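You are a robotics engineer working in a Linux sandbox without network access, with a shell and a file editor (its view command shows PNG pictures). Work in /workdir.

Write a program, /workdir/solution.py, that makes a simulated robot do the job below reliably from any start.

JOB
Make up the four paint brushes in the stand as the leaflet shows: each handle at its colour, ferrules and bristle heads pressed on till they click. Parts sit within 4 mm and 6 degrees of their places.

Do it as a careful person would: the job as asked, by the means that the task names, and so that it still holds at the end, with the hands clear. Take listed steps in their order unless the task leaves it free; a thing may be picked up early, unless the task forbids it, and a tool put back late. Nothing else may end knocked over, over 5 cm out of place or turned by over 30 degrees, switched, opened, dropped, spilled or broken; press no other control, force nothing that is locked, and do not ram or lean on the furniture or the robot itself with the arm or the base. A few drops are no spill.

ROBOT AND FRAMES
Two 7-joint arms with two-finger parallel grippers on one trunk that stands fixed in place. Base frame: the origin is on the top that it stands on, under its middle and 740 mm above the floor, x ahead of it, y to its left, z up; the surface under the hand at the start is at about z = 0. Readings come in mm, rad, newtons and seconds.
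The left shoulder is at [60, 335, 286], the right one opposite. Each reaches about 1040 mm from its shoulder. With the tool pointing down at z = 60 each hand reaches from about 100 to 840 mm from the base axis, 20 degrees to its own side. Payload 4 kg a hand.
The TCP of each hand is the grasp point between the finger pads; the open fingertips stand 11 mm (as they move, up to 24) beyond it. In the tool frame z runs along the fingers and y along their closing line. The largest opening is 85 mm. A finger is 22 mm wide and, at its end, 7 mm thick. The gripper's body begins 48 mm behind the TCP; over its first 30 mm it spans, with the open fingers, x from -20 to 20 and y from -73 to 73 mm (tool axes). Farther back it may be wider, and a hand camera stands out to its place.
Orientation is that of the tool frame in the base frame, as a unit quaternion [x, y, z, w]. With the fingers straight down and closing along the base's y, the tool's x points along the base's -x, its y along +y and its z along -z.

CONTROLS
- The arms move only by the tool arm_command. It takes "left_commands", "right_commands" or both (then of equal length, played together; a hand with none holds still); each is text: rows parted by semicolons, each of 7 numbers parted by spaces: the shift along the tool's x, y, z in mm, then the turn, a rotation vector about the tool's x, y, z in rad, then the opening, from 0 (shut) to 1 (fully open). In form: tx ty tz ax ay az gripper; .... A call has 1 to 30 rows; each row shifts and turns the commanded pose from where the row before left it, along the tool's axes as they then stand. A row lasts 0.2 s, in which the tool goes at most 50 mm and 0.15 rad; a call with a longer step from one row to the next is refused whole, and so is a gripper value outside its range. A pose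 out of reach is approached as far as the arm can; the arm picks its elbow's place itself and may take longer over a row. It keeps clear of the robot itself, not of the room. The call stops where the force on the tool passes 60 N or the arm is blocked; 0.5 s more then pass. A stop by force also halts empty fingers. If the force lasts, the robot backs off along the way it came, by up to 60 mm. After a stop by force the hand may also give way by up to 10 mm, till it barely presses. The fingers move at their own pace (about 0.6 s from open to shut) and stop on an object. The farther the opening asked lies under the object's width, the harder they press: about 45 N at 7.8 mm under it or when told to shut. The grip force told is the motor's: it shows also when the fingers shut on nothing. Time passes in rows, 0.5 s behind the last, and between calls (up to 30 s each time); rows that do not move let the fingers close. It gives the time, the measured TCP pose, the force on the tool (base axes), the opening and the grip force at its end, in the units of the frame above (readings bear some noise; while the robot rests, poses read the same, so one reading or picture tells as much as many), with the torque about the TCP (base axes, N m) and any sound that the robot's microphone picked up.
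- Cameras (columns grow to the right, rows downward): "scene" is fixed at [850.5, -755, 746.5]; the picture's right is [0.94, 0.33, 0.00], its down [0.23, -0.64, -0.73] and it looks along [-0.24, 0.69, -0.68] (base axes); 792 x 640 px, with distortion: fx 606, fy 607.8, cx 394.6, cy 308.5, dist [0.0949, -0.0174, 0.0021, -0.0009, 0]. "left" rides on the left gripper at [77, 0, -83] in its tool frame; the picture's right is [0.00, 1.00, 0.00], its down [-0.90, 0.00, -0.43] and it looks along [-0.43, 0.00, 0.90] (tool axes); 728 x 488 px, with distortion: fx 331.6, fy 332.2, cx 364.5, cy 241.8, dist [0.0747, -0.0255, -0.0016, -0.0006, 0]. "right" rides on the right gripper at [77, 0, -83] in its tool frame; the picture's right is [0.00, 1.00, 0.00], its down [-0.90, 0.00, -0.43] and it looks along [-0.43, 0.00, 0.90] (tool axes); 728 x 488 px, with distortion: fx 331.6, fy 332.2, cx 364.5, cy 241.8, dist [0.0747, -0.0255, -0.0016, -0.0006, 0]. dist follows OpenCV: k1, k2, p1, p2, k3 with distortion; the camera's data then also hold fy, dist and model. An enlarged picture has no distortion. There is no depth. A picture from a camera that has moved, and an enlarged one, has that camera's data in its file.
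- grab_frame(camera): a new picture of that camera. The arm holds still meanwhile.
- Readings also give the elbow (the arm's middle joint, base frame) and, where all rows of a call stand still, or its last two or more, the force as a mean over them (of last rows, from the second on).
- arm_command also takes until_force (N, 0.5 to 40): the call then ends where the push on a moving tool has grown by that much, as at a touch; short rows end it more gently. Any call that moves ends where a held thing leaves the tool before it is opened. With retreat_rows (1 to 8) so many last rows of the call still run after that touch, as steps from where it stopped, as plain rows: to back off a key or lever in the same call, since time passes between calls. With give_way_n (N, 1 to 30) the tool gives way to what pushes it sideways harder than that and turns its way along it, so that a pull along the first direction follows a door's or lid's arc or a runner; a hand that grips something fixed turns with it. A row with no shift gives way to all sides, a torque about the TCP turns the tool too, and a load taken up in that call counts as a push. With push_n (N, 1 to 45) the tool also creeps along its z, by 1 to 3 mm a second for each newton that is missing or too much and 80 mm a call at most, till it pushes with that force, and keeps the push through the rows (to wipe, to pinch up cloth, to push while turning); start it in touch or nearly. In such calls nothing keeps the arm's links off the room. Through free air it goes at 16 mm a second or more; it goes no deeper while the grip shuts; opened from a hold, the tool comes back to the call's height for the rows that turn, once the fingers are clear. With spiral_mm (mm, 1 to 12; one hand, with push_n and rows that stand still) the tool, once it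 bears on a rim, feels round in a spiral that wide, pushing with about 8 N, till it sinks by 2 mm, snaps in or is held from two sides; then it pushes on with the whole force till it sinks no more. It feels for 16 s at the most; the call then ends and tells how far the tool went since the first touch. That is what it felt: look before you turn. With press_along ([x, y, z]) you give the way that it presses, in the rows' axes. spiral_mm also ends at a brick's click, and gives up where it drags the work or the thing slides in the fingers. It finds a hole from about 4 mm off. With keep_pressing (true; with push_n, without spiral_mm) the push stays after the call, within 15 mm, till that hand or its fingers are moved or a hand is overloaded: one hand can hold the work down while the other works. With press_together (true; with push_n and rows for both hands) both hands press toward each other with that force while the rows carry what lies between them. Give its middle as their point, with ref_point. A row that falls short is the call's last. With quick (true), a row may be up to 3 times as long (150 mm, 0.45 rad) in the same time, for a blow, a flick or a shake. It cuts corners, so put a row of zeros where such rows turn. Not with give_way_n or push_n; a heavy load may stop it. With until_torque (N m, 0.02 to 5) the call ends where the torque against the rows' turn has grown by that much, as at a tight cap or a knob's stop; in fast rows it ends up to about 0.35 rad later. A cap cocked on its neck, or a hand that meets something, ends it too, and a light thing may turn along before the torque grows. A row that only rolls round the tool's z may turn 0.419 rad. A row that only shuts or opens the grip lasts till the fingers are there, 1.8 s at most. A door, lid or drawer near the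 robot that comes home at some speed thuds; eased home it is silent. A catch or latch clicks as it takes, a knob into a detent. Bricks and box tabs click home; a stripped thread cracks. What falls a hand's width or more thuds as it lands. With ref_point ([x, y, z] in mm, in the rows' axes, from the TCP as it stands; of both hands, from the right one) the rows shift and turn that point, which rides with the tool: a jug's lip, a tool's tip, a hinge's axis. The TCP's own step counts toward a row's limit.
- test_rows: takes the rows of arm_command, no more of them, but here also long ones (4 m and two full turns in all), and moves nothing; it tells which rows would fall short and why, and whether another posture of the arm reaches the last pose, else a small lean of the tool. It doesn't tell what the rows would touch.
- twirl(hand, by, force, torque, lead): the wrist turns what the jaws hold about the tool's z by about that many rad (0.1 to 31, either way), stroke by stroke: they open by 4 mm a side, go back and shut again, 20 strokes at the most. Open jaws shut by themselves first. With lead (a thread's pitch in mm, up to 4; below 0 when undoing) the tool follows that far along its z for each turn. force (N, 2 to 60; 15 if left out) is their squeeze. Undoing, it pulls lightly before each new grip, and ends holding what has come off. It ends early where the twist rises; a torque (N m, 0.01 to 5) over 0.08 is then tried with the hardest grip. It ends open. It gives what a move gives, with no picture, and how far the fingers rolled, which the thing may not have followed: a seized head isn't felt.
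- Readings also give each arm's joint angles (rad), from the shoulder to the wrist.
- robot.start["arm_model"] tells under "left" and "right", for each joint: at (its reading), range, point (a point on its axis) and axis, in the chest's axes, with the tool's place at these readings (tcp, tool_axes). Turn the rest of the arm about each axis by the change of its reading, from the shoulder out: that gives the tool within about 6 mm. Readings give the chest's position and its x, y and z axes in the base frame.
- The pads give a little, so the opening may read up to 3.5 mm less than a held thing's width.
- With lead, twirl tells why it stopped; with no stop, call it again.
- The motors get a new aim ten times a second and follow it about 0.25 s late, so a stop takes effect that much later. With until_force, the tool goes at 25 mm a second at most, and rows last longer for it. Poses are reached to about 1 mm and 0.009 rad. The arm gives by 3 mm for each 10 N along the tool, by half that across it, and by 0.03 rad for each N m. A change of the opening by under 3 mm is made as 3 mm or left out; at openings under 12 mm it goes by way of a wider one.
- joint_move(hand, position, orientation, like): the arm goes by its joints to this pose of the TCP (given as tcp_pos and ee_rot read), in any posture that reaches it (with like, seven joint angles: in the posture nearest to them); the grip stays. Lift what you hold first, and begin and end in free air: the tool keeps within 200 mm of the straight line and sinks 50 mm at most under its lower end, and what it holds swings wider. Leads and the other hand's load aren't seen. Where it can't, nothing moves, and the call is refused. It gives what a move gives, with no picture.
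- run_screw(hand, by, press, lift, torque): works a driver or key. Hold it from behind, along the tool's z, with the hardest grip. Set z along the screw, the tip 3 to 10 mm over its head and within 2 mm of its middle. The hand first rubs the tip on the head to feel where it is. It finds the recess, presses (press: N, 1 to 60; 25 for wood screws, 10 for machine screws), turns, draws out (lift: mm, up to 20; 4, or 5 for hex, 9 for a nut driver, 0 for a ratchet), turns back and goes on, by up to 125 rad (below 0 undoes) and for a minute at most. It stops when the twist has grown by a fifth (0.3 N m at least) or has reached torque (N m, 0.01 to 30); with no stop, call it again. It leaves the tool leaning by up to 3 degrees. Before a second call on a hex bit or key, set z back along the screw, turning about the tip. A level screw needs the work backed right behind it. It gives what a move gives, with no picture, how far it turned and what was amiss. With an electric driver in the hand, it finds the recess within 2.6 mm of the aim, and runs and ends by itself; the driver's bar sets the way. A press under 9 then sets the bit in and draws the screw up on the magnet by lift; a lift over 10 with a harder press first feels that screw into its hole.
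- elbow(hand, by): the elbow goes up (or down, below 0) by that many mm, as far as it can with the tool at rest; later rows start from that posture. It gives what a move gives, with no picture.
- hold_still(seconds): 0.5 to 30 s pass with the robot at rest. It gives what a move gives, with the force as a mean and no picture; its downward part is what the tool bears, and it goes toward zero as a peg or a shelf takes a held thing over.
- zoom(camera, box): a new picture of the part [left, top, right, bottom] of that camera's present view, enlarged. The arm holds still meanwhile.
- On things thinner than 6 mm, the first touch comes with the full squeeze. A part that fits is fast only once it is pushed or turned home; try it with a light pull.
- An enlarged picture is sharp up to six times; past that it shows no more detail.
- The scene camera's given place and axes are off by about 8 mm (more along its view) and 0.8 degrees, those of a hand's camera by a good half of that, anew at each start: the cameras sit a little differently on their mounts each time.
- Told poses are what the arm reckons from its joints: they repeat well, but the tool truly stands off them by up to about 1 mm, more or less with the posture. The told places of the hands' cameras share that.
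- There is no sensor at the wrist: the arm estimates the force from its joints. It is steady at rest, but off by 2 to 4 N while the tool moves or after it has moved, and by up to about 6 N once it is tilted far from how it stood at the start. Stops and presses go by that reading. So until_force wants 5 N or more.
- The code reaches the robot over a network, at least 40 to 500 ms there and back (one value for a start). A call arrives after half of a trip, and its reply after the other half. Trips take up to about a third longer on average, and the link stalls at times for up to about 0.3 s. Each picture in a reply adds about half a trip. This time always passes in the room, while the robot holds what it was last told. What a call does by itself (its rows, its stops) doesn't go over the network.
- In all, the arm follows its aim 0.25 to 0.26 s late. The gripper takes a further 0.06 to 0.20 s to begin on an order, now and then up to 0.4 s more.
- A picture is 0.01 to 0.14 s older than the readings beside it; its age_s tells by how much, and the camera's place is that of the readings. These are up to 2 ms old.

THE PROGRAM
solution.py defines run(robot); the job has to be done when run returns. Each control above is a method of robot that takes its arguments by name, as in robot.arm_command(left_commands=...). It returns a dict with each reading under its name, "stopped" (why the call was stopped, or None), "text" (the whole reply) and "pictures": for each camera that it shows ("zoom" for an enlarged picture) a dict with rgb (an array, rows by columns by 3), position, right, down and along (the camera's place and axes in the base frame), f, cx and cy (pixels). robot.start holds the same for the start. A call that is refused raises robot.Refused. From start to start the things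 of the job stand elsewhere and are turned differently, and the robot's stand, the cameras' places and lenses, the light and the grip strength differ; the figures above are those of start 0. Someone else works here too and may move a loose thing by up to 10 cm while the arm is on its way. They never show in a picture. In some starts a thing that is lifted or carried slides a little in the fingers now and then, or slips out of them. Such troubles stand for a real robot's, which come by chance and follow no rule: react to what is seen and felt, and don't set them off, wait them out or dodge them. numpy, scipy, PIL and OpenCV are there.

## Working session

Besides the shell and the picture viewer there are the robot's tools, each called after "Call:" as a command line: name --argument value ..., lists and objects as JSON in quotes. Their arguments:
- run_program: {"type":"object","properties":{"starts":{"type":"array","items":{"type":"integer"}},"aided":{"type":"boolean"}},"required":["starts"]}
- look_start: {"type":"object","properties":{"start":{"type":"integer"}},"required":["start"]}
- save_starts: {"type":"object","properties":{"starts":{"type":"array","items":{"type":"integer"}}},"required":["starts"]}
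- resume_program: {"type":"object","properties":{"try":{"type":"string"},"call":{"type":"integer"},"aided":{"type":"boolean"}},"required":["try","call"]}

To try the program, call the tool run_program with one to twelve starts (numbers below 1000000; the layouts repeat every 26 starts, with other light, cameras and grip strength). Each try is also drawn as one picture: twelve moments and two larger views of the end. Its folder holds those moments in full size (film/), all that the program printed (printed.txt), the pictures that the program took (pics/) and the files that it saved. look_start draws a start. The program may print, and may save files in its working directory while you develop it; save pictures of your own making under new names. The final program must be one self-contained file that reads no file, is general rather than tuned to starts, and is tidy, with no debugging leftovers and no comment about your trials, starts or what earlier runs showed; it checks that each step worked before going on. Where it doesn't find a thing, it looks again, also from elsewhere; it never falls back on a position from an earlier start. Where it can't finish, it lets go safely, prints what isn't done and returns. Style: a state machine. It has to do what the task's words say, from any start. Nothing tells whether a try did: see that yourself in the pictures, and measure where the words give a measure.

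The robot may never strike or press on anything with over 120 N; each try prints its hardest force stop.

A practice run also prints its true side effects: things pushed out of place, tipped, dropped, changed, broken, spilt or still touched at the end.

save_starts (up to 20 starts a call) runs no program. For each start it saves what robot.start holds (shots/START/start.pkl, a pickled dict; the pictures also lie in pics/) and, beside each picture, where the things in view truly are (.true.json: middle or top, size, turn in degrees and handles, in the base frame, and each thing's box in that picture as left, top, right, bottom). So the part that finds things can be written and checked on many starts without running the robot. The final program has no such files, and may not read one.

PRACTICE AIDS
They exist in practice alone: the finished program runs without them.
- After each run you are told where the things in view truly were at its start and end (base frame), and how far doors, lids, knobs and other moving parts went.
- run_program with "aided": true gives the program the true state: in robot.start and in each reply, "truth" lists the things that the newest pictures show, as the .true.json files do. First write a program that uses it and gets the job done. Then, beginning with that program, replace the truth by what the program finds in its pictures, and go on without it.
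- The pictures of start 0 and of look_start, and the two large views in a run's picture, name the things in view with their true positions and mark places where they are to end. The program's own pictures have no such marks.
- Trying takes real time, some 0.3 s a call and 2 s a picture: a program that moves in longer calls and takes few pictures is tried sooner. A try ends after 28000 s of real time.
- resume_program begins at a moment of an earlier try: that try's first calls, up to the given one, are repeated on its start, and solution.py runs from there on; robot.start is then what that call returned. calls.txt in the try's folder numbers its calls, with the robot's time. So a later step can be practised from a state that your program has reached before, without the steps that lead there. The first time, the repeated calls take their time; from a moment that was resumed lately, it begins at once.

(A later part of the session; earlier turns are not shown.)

```bash
cd /workdir && ls && wc -l src/*.py && cat src/f_planner.py
```

```text
all.txt
build.py
dev
ed.py
final_v28.py
final_v33.py
final_v42.py
final_v54.py
lg.sh
m1.png
m2.png
mont.py
o1.txt
o2.txt
pics
runs
shots
show.py
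show2.py
solution.py
src
src_v14
src_v25
src_v29
src_v33
src_v35
src_v42
src_v54
start0
trc.sh
   164 src/a_geometry.py
   277 src/b_shapes.py
   489 src/c_vision.py
   298 src/d_arm.py
   271 src/e_bench.py
   455 src/f_planner.py
   473 src/g_machine.py
  2427 total

# ---------------------------------------------------------------- planning

CLEARANCE, WIDE_BERTH, ELBOW_ROOM = 25.0, 55.0, 65.0
TABLE_FRONT, LEAFLET_FOOT = 255.0, -170.0
ABOVE_HOVER = shift(z=30)


@dataclass
class Hold:
    """A way to hold a part: the tool's pose in the part's frame, and the width between the pads."""
    cost: float
    tool: np.ndarray
    width: float

    @property
    def spot(self):
        """The point of the part that lies between the pads."""
        return moved(self.tool, (tip_reach(self.width) - 7) * Z)


@dataclass
class Grasp:
    """A hold for one arm, with the opening to come in with and the way back to where the tips are clear."""
    cost: float
    arm: Arm
    part: Part
    hold: Hold
    opening: float
    standoff: float
    direct: bool

    def tool(self, back=0.0):
        return self.part.pose @ self.hold.tool @ shift(z=-back)


def cheapest(options, extra_cost):
    """The (total cost, option) that is least; options are (cost, ...) tuples. None if none will do."""
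    best = None
    for option in sorted(options, key=lambda option: option[0]):
        if best and option[0] >= best[0] - 0.35:
            break
        total = option[0] + extra_cost(*option[1:])
        if total < (best[0] if best else np.inf):
            best = (total, *option[1:])
    return best


def holds_at(cost, point, down, closing, width, tilts, beyond=lambda tilt: 8):
    """Holds that tilt about the closing line through a point, the tips `beyond(tilt)` past it."""
    return [Hold(cost + (tilt / 25) ** 2, shift(*point) @ turn(closing, tilt) @ frame(down, side * closing)
                 @ shift(z=beyond(np.radians(tilt)) - tip_reach(width)), width)
            for tilt in tilts for side in (1, -1)]


def top_holds(part):
    """Holds by the faces from the top end: the ones for seating a part."""
    return [hold for k, height in enumerate(part.kind.top_holds)
            for hold in holds_at(k, (height + 9) * Z, -Z, Y, part.kind.thickness, range(-32, 33, 8), lambda tilt: 9)]


def flat_holds(part, up):
    """Holds by the sides or the ends, from the face that is up: the ones for a part that lies flat."""
    kind = part.kind
    places = [(0.4 * k, z * Z, X, part.width, 54) for k, z in enumerate(kind.side_holds)]
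    if kind is HANDLE:
        places.append((3, NECK_HEIGHT * Z, X, NECK_WIDTH, 54))
    else:
        places += [(abs(x) / 30, x * X + part.shape.height / 2 * Z, Z, kind.length, 54 if kind is FERRULE else 18)
                   for x in np.array([0, -1, 1]) * (part.width / 2 - 11)]
    return [hold for cost, point, closing, width, slant in places for gap in (2.0, 4.5)
            for hold in holds_at(cost + 0.3 * (gap - 2), point, -up, closing, width, range(-slant, slant + 1, 9),
                                 lambda tilt: (kind.thickness / 2 - gap - 11 * abs(np.sin(tilt))) / np.cos(tilt))]


def resting_holds(part):
    """The holds in which a part can be lifted from where it rests."""
    kind, height = part.kind, part.shape.height
    up = max((X, Y, Z, -X, -Y, -Z), key=lambda axis: part.pose[2, :3] @ axis)
    if part.seated or kind is HANDLE and up[2] > 0:
        return top_holds(part)
    if up[2] > 0:
        return top_holds(part) + holds_at(2, (height - 15) * Z, -Z, X, part.width, range(-54, 55, 18))
    if up[2] < 0:
        return (holds_at(0, 10 * Z, Z, X, part.width, (-35, -20, 20, 35))
                + holds_at(1, 1 * Z, Z, Y, kind.thickness, (-35, -20, 20, 35)))
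    if up[0]:
        brink = up * (part.width / 2 - 10)
        if kind is HANDLE:
            by_tail = [hold for z in kind.side_holds
                       for hold in holds_at(0, 3 * up + z * Z, -up, Y, 15.5, range(-45, 46, 15))]
            return by_tail + holds_at(3, brink + 143 * Z, -up, Y, kind.thickness, range(-30, 31, 15))
        by_faces = [hold for cost, raised in ((0, 0), (0.8, 8))
                    for hold in holds_at(cost, brink + raised * up + 6 * Z, -up, Y, kind.thickness, range(-45, 46, 15))]
        return by_faces + holds_at(1, brink + height / 2 * Z, -up, Z, kind.length, range(-45, 46, 15))
    return flat_holds(part, up)


def awkward_holds(part):
    """The resting holds set off the middle or leaning aside, for a part that lies close against something."""
    changes = [shift(x=6), shift(x=-6)] + [turn(X, lean) @ shift(z=-abs(lean) / 6) for lean in (-16, -8, 8, 16)]
    return [Hold(hold.cost, hold.tool @ pads @ change @ inv(pads), hold.width) for hold in resting_holds(part)
            for pads in [shift(z=tip_reach(hold.width) - 7)] for change in changes]


def hold_of(arm):
    return Hold(0.0, inv(arm.grip), arm.opening)


def is_top_hold(tool):
    return tool[2, 2] < -0.7 and abs(tool[1, 1]) > 0.9


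def dangles(part, hold):
    """Whether this is a handle held from its top end, which cannot be laid flat on the board."""
    return part.kind is HANDLE and is_top_hold(hold.tool)


def standoff(part, hold):
    """How far back along the tool the fingertips are clear of the part."""
    return tip_reach(hold.width) + 14 - part.shape.body.at(inv(hold.tool)).corners()[:, 2].min()


def fall_risk(points):
    """How bad it would be to lose a part at these points of the board's frame: it may bounce out of reach."""
    front, _, height = np.transpose(points)
    return height / 100 + 30 * np.exp(-(2 * np.subtract.outer((TABLE_FRONT, LEAFLET_FOOT), front) / height) ** 2).sum(0)


def swing(arm, goal, vias=(), count=None):
    """The (tool, elbow) along a way in joint space."""
    chain, weights = arm.chain, (1.5, 1.5, 1, 1.3, 1, 1, 0.5)
    if not (posture := chain.posture(goal)):
        raise NoWay(f"a pose is out of the {arm.name} arm's reach")
    stops = [chain.unflipped(arm.joints), *vias, posture[1]]
    errors = inv(chain.forward(stops[0])[0]) @ arm.tool, inv(chain.forward(stops[-1])[0]) @ goal
    count = count or int(norm(np.diff(stops, axis=0) * weights, axis=1).sum() / 0.08) + 3
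    for share, joints in zip(np.linspace(0, 1, count), evenly(stops, count, weights)):
        tool, elbow = chain.forward(joints)
        yield tool @ between(*errors, share), elbow


def swept(arm, goal):
    """The room that an arm takes on its straight way to a pose."""
    return Boxes.union(hand_boxes(FULL_OPENING).at(tool) + arm.chain.links(tool, elbow)
                       for tool, elbow in itertools.islice(swing(arm, goal, count=6), 1, None))


def joint_ways(arm, goal, outset=()):
    """Ways in joint space, from the straight one to ever wider detours; they begin with the outset's postures."""
    chain, random = arm.chain, np.random.default_rng(0)
    start, end = (chain.unflipped(arm.joints), *outset)[-1], chain.posture(goal)[1]
    lift = -np.eye(7)[1] * chain.signs[1]
    low, high = chain.limits[:, 0] + 0.15, chain.limits[:, 1] - 0.1
    low[[3, 5]] = 0.35
    detours = [()]
    for scatter in np.linspace(0, 0.45, 240):
        shares = np.sort(random.choice((0, 0, 0.3, 0.5, 0.7, 1, 1), 2))[:, None]
        vias = start + shares * (end - start) + random.uniform(0, 0.55, (2, 1)) * lift
        vias += scatter * random.normal(size=(2, 7)) * (1, 0.3, 0, 1, 0, 0.7, 0.7)
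        detours.append(np.clip(vias, low, high))
    detours.sort(key=lambda vias: norm(np.diff([start, *vias, end], axis=0)[:, :6], axis=1).sum())
    return (swing(arm, goal, (*outset, *vias)) for vias in detours)


def escapes(arm, goal):
    """Ways that first draw straight back out of a tight spot."""
    back = -arm.tool[:3, 2]
    for length, way in itertools.product((120, 260), (back, Z, unit(back + Z), unit(back * (1, 1, 0.2)))):
        postures = [arm.chain.posture(shift(*way * gone) @ arm.tool) for gone in range(20, length + 1, 20)]
        if all(postures):
            yield from joint_ways(arm, goal, [joints for _, joints in postures])


def low_ways(arm, goal, board):
    """Ways for a load that run low along the board, the safest first; the elbow is None where the arm can't follow."""
    turns = [tool[:3, :3] for tool, _ in swing(arm, goal, count=50)]
    start, end = moved(inv(board), (arm.tool[:3, 3], goal[:3, 3]))
    lines = [evenly([start, (first, start[1], height), (front, end[1], height),
                     (last, end[1], max(height, end[2])), end], len(turns))
             for front in (end[0], 60, 85, 120) for height in (start[2], 75, 100, 130, 170, 240, 320)
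             for first in {start[0], front} for last in {end[0], front}]
    lines.sort(key=lambda line: norm(np.diff(line, axis=0), axis=1) @ (0.5 + fall_risk(line[1:])))

    def follow(line):
        joints = arm.joints
        for tool in map(pose, turns, moved(board, line)):
            posture = arm.chain.posture(tool)
            if not posture or np.abs(posture[1] - joints)[4:].max() > 1.5:
                yield tool, None
                return
            joints = posture[1]
            yield tool, arm.chain.forward(joints)[1]

    return map(follow, lines)


class Planner:
    """Chooses grasps, meeting places and ways that the arms can reach and that touch nothing.

    berth is the room that a hand with a load keeps round it.
    """

    def __init__(self, bench):
        self.bench = bench
        self.berth = 18.0

    @staticmethod
    def links(arm, tool):
        posture = arm.chain.posture(tool)
        return arm.chain.links(tool, arm.chain.forward(posture[1])[1] if posture else arm.elbow)

    def effort(self, arm, *tools):
        """The cost of going through these nearby poses in one posture; infinite if out of reach."""
        postures = []
        for tool in tools:
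            postures.append(arm.chain.posture(tool))
            if postures[-1] is None or abs(postures[-1][1][6] - postures[0][1][6]) > 1.5:
                return np.inf
        gap = self.links(arm, tools[0]).gap(self.bench.fixtures(), ELBOW_ROOM)
        return max(cost for cost, _ in postures) + (ELBOW_ROOM - gap) / 25 if gap > 15 else np.inf

    def free_effort(self, arm, tool, obstacles):
        """The cost of a pose in free air."""
        effort = self.effort(arm, tool)
        return effort if effort < np.inf and hand_boxes(FULL_OPENING).at(tool).gap(obstacles) > CLEARANCE else np.inf

    def hover(self, part):
        """Where a held part is measured before it is seated: above its place, and aside so as not to hide it."""
        return self.bench.place_of(part) @ shift(0, 24 if part.carrier else 0, part.kind.depth + 14)

    def seating(self, arm, part, tool):
        """(cost, roll) of the better of the two ways round to seat a part held in a top hold, or None."""
        place, obstacles = self.bench.place_of(part), self.bench.obstacles(part)

        def effort(roll):
            if hand_boxes(part.kind.thickness).at(place @ roll @ tool).gap(obstacles) < 0.8:
                return np.inf
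            return self.effort(arm, place @ shift(z=-15) @ roll @ tool, ABOVE_HOVER @ self.hover(part) @ roll @ tool)

        return cheapest([(0, np.eye(4)), (0, HALF_ROLL)], effort) if is_top_hold(tool) else None

    def takeovers(self, taker, part, hold):
        """(cost, hold) for each way to take a part over: to seat it or, if it dangles, to lay it down."""
        giver = hand_boxes(hold.width).at(hold.tool) + finger_boxes(round(min(hold.width + 12, 85))).at(hold.tool)
        back, options = dangles(part, hold), []
        for new in flat_holds(part, Y) + flat_holds(part, -Y) if back else top_holds(part):
            gap = hand_boxes(new.width + 14).at(new.tool).gap(giver)
            if gap > 1.2 and HAND_BODY.at(new.tool).gap(giver) > 4:
                onward = [0] if back else self.seating(taker, part, new.tool)
                if onward:
                    options.append((new.cost + onward[0] + max(0, 3 - gap), new))
        return options

    def opening_for(self, part, hold, obstacles):
        """(cost, opening) with which the fingers get round the part best, or None; if they lean, it is wider."""
        tool = part.pose @ hold.tool
        supports = self.bench.supports()

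        def crowding(opening):
            swept = hand_boxes(hold.width).at(tool) + Boxes.union(
                hand_boxes(opening).at(tool @ shift(z=-back)) for back in (0, 20, 45))
            if swept.gap(supports) < 0.9 or (gap := swept.at(shift(z=5)).gap(obstacles)) < 0.9:
                return np.inf
            return 0.5 * max(0, 5 - gap)

        span = hold.width + 18 * np.sort(np.abs(hold.tool[:3, 1]))[1]
        return cheapest([(cost, min(span + play, FULL_OPENING)) for cost, play in ((0, 16), (0.5, 9), (1.2, 5))],
                        crowding)

    def grasp(self, part, direct, obstacles=None, like=None):
        """The best grasp of a resting part; if direct, one from which it can be seated without a set-down."""
        obstacles = obstacles or self.bench.obstacles(part)

        def effort(arm, hold):
            tool = part.pose @ hold.tool
            cost = self.effort(arm, tool, tool @ shift(z=-standoff(part, hold) - 25), shift(z=35) @ tool)
            if cost == np.inf or not (opening := self.opening_for(part, hold, obstacles)):
                return np.inf
            if direct and is_top_hold(hold.tool):
                cost += (self.seating(arm, part, hold.tool) or [np.inf])[0]
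            elif direct:
                cost += min((cost for cost, _ in self.takeovers(self.bench.other(arm), part, hold)), default=np.inf)
            return cost + opening[0]

        def wariness(arm, hold):
            return sum(0.5 * (failure.arm is arm) + 0.7 * (norm(failure.hold.spot - hold.spot) < 10)
                       + (distance(failure.hold.tool, hold.tool) < (10, 15)).all() for failure in part.failures)

        for holds in (resting_holds,) if direct else (resting_holds, awkward_holds):
            options = [(hold.cost + wariness(arm, hold), arm, hold) for hold in holds(part) for arm in self.bench.arms
                       if not like or arm is like.arm and (distance(like.hold.tool, hold.tool) < (18, 12)).all()]
            if best := cheapest(options, effort):
                cost, arm, hold = best
                opening = self.opening_for(part, hold, obstacles)[1]
                return Grasp(cost, arm, part, hold, opening, standoff(part, hold), direct)
        return None

    def lifted(self, arm):
        """The tool's pose with its load lifted: straight up, or on a slant from under something."""
        hand, others = arm.loaded_hand(), self.bench.part_boxes(arm.load)
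        tools = [shift(*self.bench.board[:3, :3] @ (front, 0, 35)) @ arm.tool for front in (0, 15, -15, 35, -35)]
        return max(tools, key=lambda tool: hand.at(tool).gap(others, 2))

    def meeting(self, giver, part, hold):
        """(cost, the part's pose, the taker's hold) for a hand-over, low above the board if it can be; or None."""
        bench, taker = self.bench, self.bench.other(giver)
        obstacles = bench.obstacles(part)
        wish = moved(inv(bench.board), (part.middle + bench.place_of(part)[:3, 3]) / 2)[1]
        spots = [(fall_risk(spot) / 1.5 + abs(spot[1] - wish) / 400, moved(bench.board, spot))
                 for spot in itertools.product((30, 90, 130), range(-240, 241, 80), (65, 105, 150, 220, 320))]
        turns = [(abs(yaw) / 90 + abs(pitch) / 60 + lean / 60, turn(Z, yaw) @ turn(Y, -lean) @ turn(X, pitch))
                 for yaw in range(-66, 67, 22) for pitch in (0, -20, 20) for lean in (0, 20, 40)]
        options = []
        takeovers = sorted(self.takeovers(taker, part, hold), key=lambda option: option[0])
        for cost, new in takeovers[:4 if dangles(part, hold) else 2]:
            ways = hold.tool[:3, 2], new.tool[:3, 2]
            between_hands = frame(ways[0] + ways[1], ways[0] - ways[1], part.shape.height / 2 * Z)
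            facing = frame(-Z, taker.side * Y) @ inv(between_hands)
            options += [(cost + spot_cost + turn_cost, spot, turned, facing, new)
                        for spot_cost, spot in spots for turn_cost, turned in turns]

        def effort(spot, turned, facing, new):
            place, cost, links = shift(*spot) @ turned @ facing, 0.0, []
            for arm, held in ((taker, new), (giver, hold)):
                tools = place @ held.tool, place @ held.tool @ shift(z=-standoff(part, held) - 25)
                cost += self.effort(arm, *tools)
                hand = hand_boxes(held.width + 14)
                if cost == np.inf or any(hand.at(tool).gap(obstacles) < self.berth for tool in tools):
                    return np.inf
                links.append(self.links(arm, tools[0]))
            clear = part.shape.body.at(place).gap(obstacles) > self.berth and links[0].gap(links[1]) > 48
            return cost if clear else np.inf

        best = cheapest(options, effort)
        return best and (best[0], shift(*best[1]) @ best[2] @ best[3], best[4])

    def set_down_pose(self, arm, part, hold):
        """A free place on the board for a held part, if possible one from which it can be seated; or None."""
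        bench, tool = self.bench, hold.tool
        obstacles = bench.obstacles(part)
        others = bench.part_boxes(part) + RACK.at(bench.board) + STAND.body.at(bench.stand)
        rests = [rest.pose @ roll for rest in part.shape.rests for roll in (np.eye(4), HALF_ROLL)]
        if dangles(part, hold):
            rests = [shift(z=3) @ STANDING @ turn(X, 50)]
        elif part.kind is FERRULE:
            rests.append(STANDING @ shift(z=part.shape.height) @ turn(X, 180))
        hand = hand_boxes(min(arm.opening + 12, FULL_OPENING)).at(tool)

        def effort(place):
            if part.shape.body.at(place).gap(others) < 12 or hand.at(shift(z=6) @ place).gap(obstacles) < 4:
                return np.inf
            cost = self.effort(arm, place @ tool, shift(z=50) @ place @ tool, place @ tool @ shift(z=-70))
            if cost < np.inf:
                grasp = self.grasp(replace(part, pose=place), True, obstacles)
                cost += grasp.cost / 3 if grasp else 6
            return cost

        for rest in sorted(rests, key=lambda rest: (rest @ tool)[2, 2] - 0.45 * abs(rest[2, 1])):
            centred = shift(*-moved(rest, part.shape.height / 2 * Z)[:2]) @ rest
            places = [bench.board @ shift(front, along) @ turn(Z, yaw) @ centred
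                      for front in (92, 130, 20) for along in range(-300, 301, 50) for yaw in range(0, 360, 45)]
            if best := cheapest([(norm(place[:2, 3] - (560, 0)) / 100 + distance(place, part.pose)[1] / 200, place)
                                 for place in places], effort):
                return best[1]
        return None

    def viewpoint(self, arm, target, range_, yaw, tilts):
        """A tool pose from which the hand's camera has the target in the free middle of its picture, or None."""
        aim = self.bench.board @ shift(*target) @ turn(Z, yaw) @ frame(-Z, -X)
        inward = unit(cross(Z, arm.chain.shoulder - aim[:3, 3])) @ aim[:3, :3]
        tool = shift(z=-range_) @ turn(X, -13) @ inv(arm.camera.mount)
        options = [(abs(tilt - tilts[0]) / 15, aim @ turn(inward, tilt) @ tool) for tilt in tilts]
        obstacles = self.bench.obstacles()
        best = cheapest(options, lambda tool: self.free_effort(arm, tool, obstacles))
        return best[1] if best and best[0] < 3.5 else None

    def parking(self, arm, keep_clear):
        """A pose aside from which the hand's camera sees the stand and which leaves the scene camera's view free."""
        bench = self.bench
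        target = moved(bench.stand, 150 * Z)
        watched = Boxes.of((-10, 10, -170, 170, 70, 250), (-80, 220, -400, 380, 10, 40)).at(bench.board).corners(5)
        obstacles = bench.obstacles(arm.load) + Boxes.of((-80, 200, -250, 250, 0, 700)).at(bench.board)
        other, options = bench.other(arm).boxes(), []
        for eye in itertools.product(range(150, 691, 90), np.arange(300, 781, 80) * arm.side, (440,)):
            outward = unit((eye - target) * (1, 1, 0))
            down = unit(-Z - 0.35 * outward)
            for roll in (0, -40, 40):
                tool = frame(down, cross(down, outward), eye) @ turn(Z, roll) @ shift(*-arm.camera.mount[:3, 3])
                options.append((norm(eye - target) / 300 + abs(roll) / 80, tool))

        def effort(tool):
            cost = self.free_effort(arm, tool, obstacles)
            boxes = hand_boxes(FULL_OPENING).at(tool) + self.links(arm, tool)
            if cost == np.inf or boxes.gap(keep_clear + other) < CLEARANCE:
                return np.inf
            crowding = (ELBOW_ROOM + 15 - boxes.gap(keep_clear, ELBOW_ROOM + 15)) / 15
            return cost + crowding + 12 * boxes.hide(watched, bench.scene.pose[:3, 3]).mean()

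        best = cheapest(options, effort)

    def upright(self, arm):
        """(tool, joints) nearby with the upper arm upright, where the shoulder can turn in place; or None."""
        chain, obstacles = arm.chain, self.bench.obstacles(arm.load) + self.bench.other(arm).boxes()
        joints = chain.twisted(chain.unflipped(arm.joints), 0)
        postures = [np.r_[joints[0] + aside, 0.01, 0, bend, joints[4], wrist, joints[6]] for aside in (0, -0.4, 0.4)
                    for bend in (1.5, 1.8, 2.1) for wrist in (0.7, 1.1, 1.5)]

        def effort(tool, _):
            return self.effort(arm, tool) if arm.loaded_hand().at(tool).gap(obstacles, 100) > 80 else np.inf

        best = cheapest([(norm(posture - joints), chain.forward(posture)[0], posture) for posture in postures], effort)
        return best and best[1:]

    def route(self, arm, goal):
        """Tool poses along a way that keeps clear of everything, and of the brushes even if the load slides down."""
        bench, chain = self.bench, arm.chain
        other = bench.other(arm).boxes()
        obstacles, fixtures = bench.obstacles(arm.load) + other, bench.fixtures() + other
        hand, brushes = arm.loaded_hand(), bench.brush_boxes().at(shift(z=LONGEST_SLIDE))

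        def clearance(tool, elbow):
            gap = min(hand.at(tool).gap(obstacles), chain.links(tool, elbow).gap(fixtures))
            if arm.load:
                gap = min(gap, TABLE_FRONT - CLEARANCE - moved(inv(bench.board), tool[:3, 3])[0],
                          arm.load.shape.body.at(tool @ arm.grip).gap(brushes) + 10)
            return gap

        ends = list(swing(arm, goal, count=2))
        places, gaps = np.array([tool[:3, 3] for tool, _ in ends]), np.array([clearance(*end) for end in ends])
        gaps = np.minimum(gaps - 3, 0.7 * gaps)

        def if_clear(way, wanted, widening):
            """The way's tool poses, if its clearance widens from that of its ends to the one wanted."""
            tools = []
            for tool, elbow in itertools.islice(way, 1, None):
                needed = min(wanted, *gaps + widening * norm(places - tool[:3, 3], axis=1))
                if elbow is None or clearance(tool, elbow) < needed:
                    return None
                tools.append(tool)
            return tools

        def usual_ways():
            if arm.load:
                yield from low_ways(arm, goal, bench.board)
            yield from joint_ways(arm, goal)

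        berth = self.berth - 1 if arm.load else max(self.berth, CLEARANCE)
        rounds = (berth, 0.2, usual_ways()), (10, 0.2, usual_ways()), (10, 0.04, escapes(arm, goal))
        for wanted, widening, ways in rounds:
            for way in ways:
                if tools := if_clear(way, wanted, widening):
                    return tools
        raise NoWay(f"no clear way for the {arm.name} arm")
```

```bash
cd /workdir && cat src/a_geometry.py src/b_shapes.py
```

```text
"""Make up four paint brushes in their stand: handles, then ferrules, then bristle heads.

A part that lies flat is picked up by its sides and passed to the other hand, which
takes it from its top end by its faces; a part that stands is taken that way at once.
All poses come from fitting edge models of the things to the cameras' pictures.
Lengths are in mm; poses are 4 x 4 matrices, in the base frame unless said otherwise.
"""
import copy
import itertools
from contextlib import suppress
from dataclasses import dataclass, replace
from enum import Enum, auto
from functools import cached_property, lru_cache

import cv2
import numpy as np
from scipy.ndimage import gaussian_filter1d
from scipy.optimize import least_squares
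from scipy.spatial import ConvexHull
from scipy.spatial.transform import Rotation


# ---------------------------------------------------------------- geometry

X, Y, Z = np.eye(3)
inv = np.linalg.inv
norm = np.linalg.norm


def pose(rotation=None, origin=(0, 0, 0)):
    result = np.eye(4)
    if rotation is not None:
        result[:3, :3] = rotation
    result[:3, 3] = origin
    return result


def shift(x=0.0, y=0.0, z=0.0):
    return pose(None, (x, y, z))


def rotation(vector):
    return cv2.Rodrigues(np.array(vector, float))[0]


def turn(axis, degrees):
    return pose(rotation(np.radians(degrees) * np.asarray(axis)))


def unit(vectors):
    return vectors / (norm(vectors, axis=-1, keepdims=True) + 1e-12)


def cross(a, b):
    """As numpy's, but quick on small arrays."""
    a, b, next_axes, last_axes = np.asarray(a), np.asarray(b), (1, 2, 0), (2, 0, 1)
    return a.take(next_axes, -1) * b.take(last_axes, -1) - a.take(last_axes, -1) * b.take(next_axes, -1)


def turn_onto(a, b):
    """The least turn that takes one direction to another."""
    return pose(rotation(unit(cross(a, b)) * np.arctan2(norm(cross(a, b)), a @ b)))


def frame(z, y, origin=(0, 0, 0)):
    """The pose with this z axis, and its y axis as near to y as can be."""
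    z = unit(np.asarray(z, float))
    x = unit(cross(y, z))
    return pose(np.column_stack([x, cross(z, x), z]), origin)


def moved(transform, points):
    return np.asarray(points, float) @ transform[:3, :3].T + transform[:3, 3]


def from_step(step):
    """The pose of six numbers: a shift and a rotation vector."""
    return pose(rotation(step[3:]), step[:3])


def to_step(transform):
    return np.r_[transform[:3, 3], Rotation.from_matrix(transform[:3, :3]).as_rotvec()]


def spread(mm, degrees):
    """Standard deviations of a step; each argument is one number or three."""
    return np.r_[np.broadcast_to(mm, 3), np.radians(np.broadcast_to(degrees, 3))]


def distance(a, b):
    """How far two poses lie apart, in mm and degrees."""
    step = to_step(inv(a) @ b)
    return np.array([norm(step[:3]), np.degrees(norm(step[3:]))])


def between(a, b, share):
    step = to_step(inv(a) @ b)
    return a @ from_step(step * share)


def evenly(stops, count, weights=1.0):
    """So many evenly spaced points of the line through these stops."""
    marks = np.r_[0, (norm(np.diff(stops, axis=0) * weights, axis=1) + 1e-9).cumsum()]
    wanted = np.linspace(0, marks[-1], count)
    return np.column_stack([np.interp(wanted, marks, column) for column in np.transpose(stops)])


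class Boxes:
    """A set of oriented boxes, for clearances and lines of sight."""

    def __init__(self, middles, axes, halves):
        self.middles, self.axes, self.halves = middles, axes, halves

    @classmethod
    def of(cls, *spans):
        """Axis-aligned boxes, each given as (x0, x1, y0, y1, z0, z1)."""
        spans = np.array(spans, float).reshape(-1, 3, 2)
        return cls(spans.mean(2), np.tile(np.eye(3), (len(spans), 1, 1)), np.ptp(spans, axis=2) / 2)

    @classmethod
    def union(cls, sets):
        return sum(sets, cls.of())

    def at(self, transform):
        return Boxes(moved(transform, self.middles), transform[:3, :3] @ self.axes, self.halves)

    def grown(self, by):
        return Boxes(self.middles, self.axes, self.halves + by)

    def __add__(self, other):
        return Boxes(np.concatenate([self.middles, other.middles]), np.concatenate([self.axes, other.axes]),
                     np.concatenate([self.halves, other.halves]))

    def corners(self, count=2):
        """The corners, or a grid of so many points along each side."""
        signs = np.stack(np.meshgrid(*[np.linspace(-1, 1, count)] * 3), -1).reshape(-1, 3)
        offsets = np.einsum("bij,bcj->bci", self.axes, signs * self.halves[:, None])
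        return (self.middles[:, None] + offsets).reshape(-1, 3)

    def gap(self, other, far=60.0):
        """A lower bound of the least distance to the other boxes, below 0 where they overlap."""
        apart = other.middles[None] - self.middles[:, None]
        reach = norm(self.halves, axis=1)[:, None] + norm(other.halves, axis=1)
        i, j = np.nonzero(norm(apart, axis=2) - reach < far)
        if not len(i):
            return far
        a, b = self.axes[i], other.axes[j]
        rows_a, rows_b = a.transpose(0, 2, 1), b.transpose(0, 2, 1)
        across = cross(rows_a[:, :, None], rows_b[:, None]).reshape(-1, 9, 3)
        across = np.where(norm(across, axis=2, keepdims=True) > 1e-3, unit(across), rows_a[:, :1])
        ways = np.concatenate([rows_a, rows_b, across], axis=1)
        gaps = (np.abs(ways @ apart[i, j][..., None]) - np.abs(ways @ a) @ self.halves[i][..., None]
                - np.abs(ways @ b) @ other.halves[j][..., None])
        return min(far, gaps.max(axis=1).min())

    def hide(self, points, eye):
        """Which of the points cannot be seen from the eye."""
        start = np.einsum("pbi,bij->pbj", points[:, None] - self.middles, self.axes)
        ray = np.einsum("pi,bij->pbj", eye - points, self.axes) + 1e-9
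        first, second = (-self.halves - start) / ray, (self.halves - start) / ray
        enter, leave = np.minimum(first, second).max(2), np.maximum(first, second).min(2)
        return ((np.maximum(enter, 0) < leave) & (leave < 1)).any(1)



# ---------------------------------------------------------------- the things

EDGE = np.dtype([("middle", float, 3), ("half", float, 3), ("faces", float, (2, 3)),
                 ("crease", float), ("weight", float), ("gain", float, 3)])
PATCH = np.dtype([("place", float, 3), ("normal", float, 3), ("looks", int, 2)])

# Brightness, redness and yellowness against the board's: the usual values and their spreads.
LOOKS = {
    "blue": ((-0.35, -0.48, -0.55), (0.6, 0.16, 0.18)),
    "orange": ((-0.15, 0.28, 0.16), (0.45, 0.07, 0.09)),
    "yellow": ((-0.2, 0.08, 0.66), (0.6, 0.08, 0.22)),
    "red": ((-0.65, 0.92, -0.1), (0.6, 0.25, 0.2)),
    "tin": ((0.1, -0.12, -0.27), (0.8, 0.06, 0.07)),
    "plug": ((-0.8, -0.07, -0.24), (0.45, 0.06, 0.07)),
    "plug side": ((-1.3, 0.05, 0.0), (0.35, 0.12, 0.2)),
    "bristle": ((0.0, 0.0, 0.03), (0.35, 0.05, 0.08)),
    "bristle side": ((-0.7, 0.11, 0.17), (0.28, 0.06, 0.08)),
    "wood": ((-0.5, 0.14, 0.0), (0.5, 0.07, 0.1)),
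    "plate": ((-0.55, -0.17, -0.24), (0.5, 0.06, 0.07)),
    "hole": ((-1.7, 0.0, -0.1), (0.4, 0.3, 0.3)),
    "paper": ((0.27, -0.1, -0.23), (0.3, 0.05, 0.06)),
}
LOOK_NAMES = list(LOOKS)

BOARD_TOP, STAND_TOP = 9.0, 70.0
SOCKETS = {"blue": -125.0, "orange": -25.0, "yellow": 60.0, "red": 128.0}
NECK_HEIGHT, NECK_WIDTH = 102.0, 22.0
GROOVES = np.array([22.4, 27.4])


def edge(a, b, faces, crease=1.0, weight=1.0, piece=7.0, gain=(1, 1, 1)):
    """An edge between two faces, in short pieces; crease tells how well it shows inside the outline."""
    count = max(1, round(norm(b - a) / piece))
    half = (b - a) / count / 2
    return np.array([(a + (2 * k + 1) * half, half, faces, crease, weight, gain) for k in range(count)], EDGE)


def loop(corners, face, **options):
    """The border of a figure on a face."""
    return np.concatenate([edge(a, b, (face, face), **options) for a, b in zip(corners, np.roll(corners, -1, 0))])


def section(z, width, thickness, radius=0.0):
    """The corners of a rectangle round the z axis, rounded if it has a radius."""
    corners = []
    for quarter, (x, y) in enumerate(((1, 1), (-1, 1), (-1, -1), (1, -1))):
        for angle in np.radians(90 * quarter + np.array((0, 30, 60, 90) if radius else (0,))):
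            corners.append((x * (width / 2 - radius) + radius * np.cos(angle),
                            y * (thickness / 2 - radius) + radius * np.sin(angle), z))
    return np.array(corners)


def loft(*sections, marked=None, **options):
    """The edges of the body through these sections; its colour changes at the height `marked`."""
    rings = np.array([section(*numbers) for numbers in sections])
    onward = np.roll(rings, -1, 1)
    sides = unit(cross(onward[1:] - rings[:-1], rings[1:] - onward[:-1]))
    cap = np.broadcast_to(Z, sides[:1].shape)
    layers = np.concatenate([-cap, sides, cap])
    lines = [(rings[k, j], onward[k, j], layers[k:k + 2, j]) for k, j in np.ndindex(rings.shape[:2])]
    lines += [(rings[k, j], rings[k + 1, j], sides[k, [j - 1, j]]) for k, j in np.ndindex(sides.shape[:2])]
    creases = [1.0 if a[2] == b[2] == marked else 0.8 * (faces[0] @ faces[1] < 0.6) for a, b, faces in lines]
    return np.concatenate([edge(*line, crease, **options) for line, crease in zip(lines, creases)])


def patches(places, normal, look, side_look=""):
    """Spots of a face, with their look where it faces up and where it stands; None is any look."""
    looks = [-1 if name is None else LOOK_NAMES.index(name or look) for name in (look, side_look)]
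    return np.array([(place, normal, looks) for place in places], PATCH)


def on_faces(xs, y, zs, *looks):
    return np.concatenate([patches(itertools.product(xs, [side * y], zs), side * Y, *looks) for side in (-1, 1)])


@dataclass(eq=False)
class Rest:
    """A way in which a thing rests on the board, and a spot of a telling look that then shows."""
    pose: np.ndarray
    spot: tuple
    look: str
    yaws: np.ndarray


@dataclass(eq=False)
class Shape:
    """core hides the shape's own edges; body is what must not be run into."""
    edges: np.ndarray
    patches: np.ndarray
    core: Boxes
    body: Boxes
    rests: list
    shiny: bool = False

    @cached_property
    def height(self):
        return self.body.corners()[:, 2].max()

    @cached_property
    def width(self):
        return 2 * self.body.halves[:, 0].max()


def lying(thickness):
    return shift(z=BOARD_TOP + thickness / 2) @ turn(X, 90)


def on_edge(width):
    return shift(z=BOARD_TOP + width / 2) @ turn(Y, -90)


STANDING = shift(z=BOARD_TOP)
FULL_TURN, HALF_TURN = np.arange(0, 360, 6), np.arange(0, 180, 6)


def stand_shape():
    """The stand on its board; x runs to the front, y from the blue socket to the red one."""
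    edges = [loft((14.8, 47, 329), (STAND_TOP, 48, 329.5), piece=20, weight=0.5),
             loft((10, 100, 350), (14.5, 100, 350), piece=20, weight=0.5),
             loop(section(BOARD_TOP, 330, 860) + 50 * X, Z, piece=30, weight=0.3)]
    spots = [patches(itertools.product([-17], range(-150, 151, 60), [STAND_TOP]), Z, "wood"),
             patches(itertools.product([42], range(-150, 151, 60), [14.5]), Z, "plate")]
    for colour, y in SOCKETS.items():
        edges += [loop(section(STAND_TOP, 17, 28) + y * Y, Z), loop(section(70.8, 9.2, 28.2) + (16.5, y, 0), Z)]
        spots += [patches([(16.5, y + along, 70.8) for along in (-7, 0, 7)], Z, colour),
                  patches([(0, y, STAND_TOP)], Z, "hole")]
    body = Boxes.of((-24, 24, -165, 165, 9, STAND_TOP), (-50, 50, -175, 175, 9, 14.5))
    rest = Rest(np.eye(4), (16.5, SOCKETS["yellow"], 70.8), "yellow", np.arange(0, 360, 1.5))
    return Shape(np.concatenate(edges), np.concatenate(spots), Boxes.of((-23, 23, -163, 163, 16, 68)), body, [rest])


def leaflet_shape():
    """The leaflet's sheet, which leans back from the origin at the middle of its lower edge."""
    lean = turn(Y, -30)
    corners = moved(lean, [(0, -210, 7), (0, 210, 7), (0, 210, 304), (0, -210, 304)])
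    margins = moved(lean, list(itertools.product([0], (-202, 202), range(20, 295, 30))))
    rest = Rest(np.eye(4), moved(lean, 14 * Z), "paper", np.arange(-24, 25, 1.5))
    return Shape(loop(corners, lean[:3, 0], piece=20), patches(margins, lean[:3, 0], "paper"), Boxes.of(),
                 Boxes.of((-200, 10, -218, 218, 0, 312)).at(lean), [rest])


def handle_shape(colour, width):
    """In each part's frame x is its width, y its thickness, and z runs up from its lower end."""
    hue_gain = 0.4 / norm(LOOKS[colour][0][1:])
    grip = loft((0, 10, 7, 2.5), (3, 15.8, 10.5, 4), (10, 23.5, 14, 5), (22, 26.2, 15, 5.5), (50, 26.6, 15.5, 5.5),
                (75, 22.3, 14.5, 5), (95, 19, 13.5, 5), (110, 18.7, 13.5, 5), (121, 22.5, 13.5, 5),
                (136, width - 1, 16.8, 5), (148, width, 16.8, 5), marked=148, piece=9, gain=(0.15, hue_gain, hue_gain))
    tenon = loft((148, width - 4.2, 12.6), (160, width - 4.2, 12.6), (163, width - 7.5, 9.3))
    spots = np.r_[on_faces([0], 7, range(28, 125, 16), colour),
                  on_faces(np.linspace(-0.4, 0.4, 5) * width, 8.4, [142], colour),
                  patches([(13, 0, z) for z in (25, 40, 55)], X, colour, None),
                  patches([(-13, 0, z) for z in (25, 40, 55)], -X, colour, None)]
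    body = Boxes.of((-13.3, 13.3, -7.7, 7.7, 0, 125), (-width / 2, width / 2, -8.4, 8.4, 125, 163))
    core = Boxes.of((3 - width / 2, width / 2 - 3, -6.5, 6.5, 137, 147),
                    (4 - width / 2, width / 2 - 4, -5, 5, 147, 160))
    rests = [Rest(lying(17), (0, 7, 80), colour, FULL_TURN), Rest(on_edge(width), (13, 0, 45), colour, FULL_TURN)]
    return Shape(np.r_[grip, tenon[tenon["middle"][:, 2] > 148]], spots, core, body, rests)


def ferrule_shape(width):
    width -= 0.2
    edges = np.r_[loft((0, width, 16.9), (34, width, 16.9)),
                  loop(section(34, width - 3, 13.9), Z, weight=0.4), loop(section(0, width - 3, 13.9), -Z, weight=0.4)]
    xs = np.linspace(-0.4, 0.4, 5) * width
    spots = np.r_[on_faces(xs, 8.45, (4, 17, 31), "tin", None),
                  patches(itertools.product(xs, (-7.7, 7.7), [34]), Z, "tin", None),
                  patches(itertools.product(xs, (-7.7, 7.7), [0]), -Z, "tin", None),
                  patches(itertools.product([width / 2], (-4, 4), (5, 17, 29)), X, "tin", None),
                  patches(itertools.product([-width / 2], (-4, 4), (5, 17, 29)), -X, "tin", None)]
    rests = [Rest(lying(17), (0, 8.45, 17), "tin", HALF_TURN), Rest(STANDING, (0, 7.7, 34), "tin", HALF_TURN),
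             Rest(on_edge(width), (width / 2, 0, 17), "tin", HALF_TURN)]
    return Shape(edges, spots, Boxes.of(), Boxes.of((-width / 2, width / 2, -8.45, 8.45, 0, 34)), rests, shiny=True)


@lru_cache(maxsize=None)
def head_shape(width):
    edges = loft((0, width - 3.1, 8.2), (4.9, width, 12.5), (18, width, 12.5), (47, width, 12.4), (66, width, 6.9),
                 marked=18)
    xs = np.linspace(-0.38, 0.38, 4) * width
    spots = np.r_[on_faces(xs, 6.2, (11, 15), "plug", "plug side"),
                  on_faces(xs, 6.2, (24, 42), "bristle", "bristle side"),
                  patches([(x, 4.9, 56) for x in xs], Y + 0.3 * Z, "bristle", "bristle side"),
                  patches([(x, -4.9, 56) for x in xs], 0.3 * Z - Y, "bristle", "bristle side"),
                  patches([(width / 2, 0, z) for z in (8, 14)], X, "plug", "plug side"),
                  patches([(width / 2, 0, z) for z in (26, 46)], X, "bristle", "bristle side")]
    rests = [Rest(lying(12.5), (0, 6.2, 11), "plug", FULL_TURN),
             Rest(STANDING, (0, 4.9, 56), "bristle side", FULL_TURN),
             Rest(on_edge(width), (width / 2, 0, 11), "plug", FULL_TURN)]
    body = Boxes.of((-width / 2, width / 2, -6.25, 6.25, 0, 50), (-width / 2, width / 2, -4.5, 4.5, 50, 68))
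    return Shape(edges, spots, Boxes.of(), body, rests)


# The fixed things, in the board's frame, which is the stand's too; only the robot's pieces are in its own.
STAND, LEAFLET = stand_shape(), leaflet_shape()
BOARD = Boxes.of((-115, 215, -430, 430, -20, BOARD_TOP))
RACK = Boxes.of((134, 142.3, 12, 373, 0, 19), (157.7, 166, 12, 373, 0, 19),
                (134, 166, 12, 20, 0, 19), (134, 166, 365, 373, 0, 19))
TABLE = Boxes.of((-630, 255, -780, 780, -60, 0))
WALLS = Boxes.of((-800, -620, -900, 900, 0, 1200), (-800, 600, 745, 900, 0, 1200))
LEAFLET_ZONE = Boxes.of((-200, 0, -335, 365, 0, 305)).at(shift(x=-125) @ turn(Y, -24.5))
MAST = Boxes.of((-80, 55, -55, 55, 0, 1200))
ARM_FEET = Boxes.of((5, 115, 280, 390, 0, 330), (5, 115, -390, -280, 0, 330))


@dataclass(frozen=True)
class Kind:
    """How a kind of part is held and seated; but for the thickness, all lengths run along its axis.

    seat: its lower end above its carrier's. depth: how far it overlaps its carrier.
    entered: the height over its seat below which it is past the rim.
    top_holds: the fingertips' heights for seating it. side_holds: where to take it by its sides.
    least_merit: below it, a fit of the part in the fingers is not believed.
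    """
    thickness: float
    length: float
    seat: float
    depth: float
    entered: float
    top_holds: tuple
    side_holds: tuple
    least_merit: float


HANDLE = Kind(16.8, 163.0, 20.0, 50.0, 4.0, (135,), (46, 34, 22), 0.4)
FERRULE = Kind(16.9, 34.0, 148.0, 15.0, 7.5, (13, 20), (15, 8, 23), 0.42)
HEAD = Kind(12.5, 67.0, 15.0, 19.0, 16.0, (25, 31), (24, 11, 35, 46, 56), 0.5)


@dataclass(eq=False)
class Part:
    """pose is None while the part is not found. grooves sums up the signs that it is the right way up.

    It is seated once it rests on its brush, and home once it has clicked or needs no click.
    failures are the grasps of it that came to nothing. It is skipped if it or its carrier cannot be had.
    """
    name: str
    kind: Kind
    colour: str
    width: float
    shape: Shape
    carrier: "Part" = None
    offset: float = 0.0
    pose: np.ndarray = None
    grooves: float = 0.0
    seated: bool = False
    home: bool = False
    skipped: bool = False
    failures: tuple = ()
    regrips: int = 0

    @property
    def middle(self):
        return moved(self.pose, self.shape.height / 2 * Z)

    @property
    def level(self):
        """The height of its lower end in the finished brush."""
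        return self.kind.seat + (self.carrier.level if self.carrier else 0)

    def boxes(self):
        return self.shape.body.at(self.pose)


def make_parts():
    """All parts, in the leaflet's order."""
    handles, ferrules, heads = [], [], []
    for colour, size, width in (("blue", "double", 80), ("orange", "wide", 66), ("yellow", "medium", 54),
                                ("red", "narrow", 29)):
        handles.append(Part(f"{colour} handle", HANDLE, colour, 26.6, handle_shape(colour, width)))
        ferrules.append(Part(f"{size} ferrule", FERRULE, colour, width, ferrule_shape(width), handles[-1]))
        slots = ((("first twin", 36.5, -19.6), ("second twin", 36.5, 19.6)) if size == "double"
                 else ((size, width - 4.5, 0.0),))
        heads += [Part(f"{name} head", HEAD, colour, across, head_shape(across), ferrules[-1], offset)
                  for name, across, offset in slots]
    return handles + ferrules + heads
```

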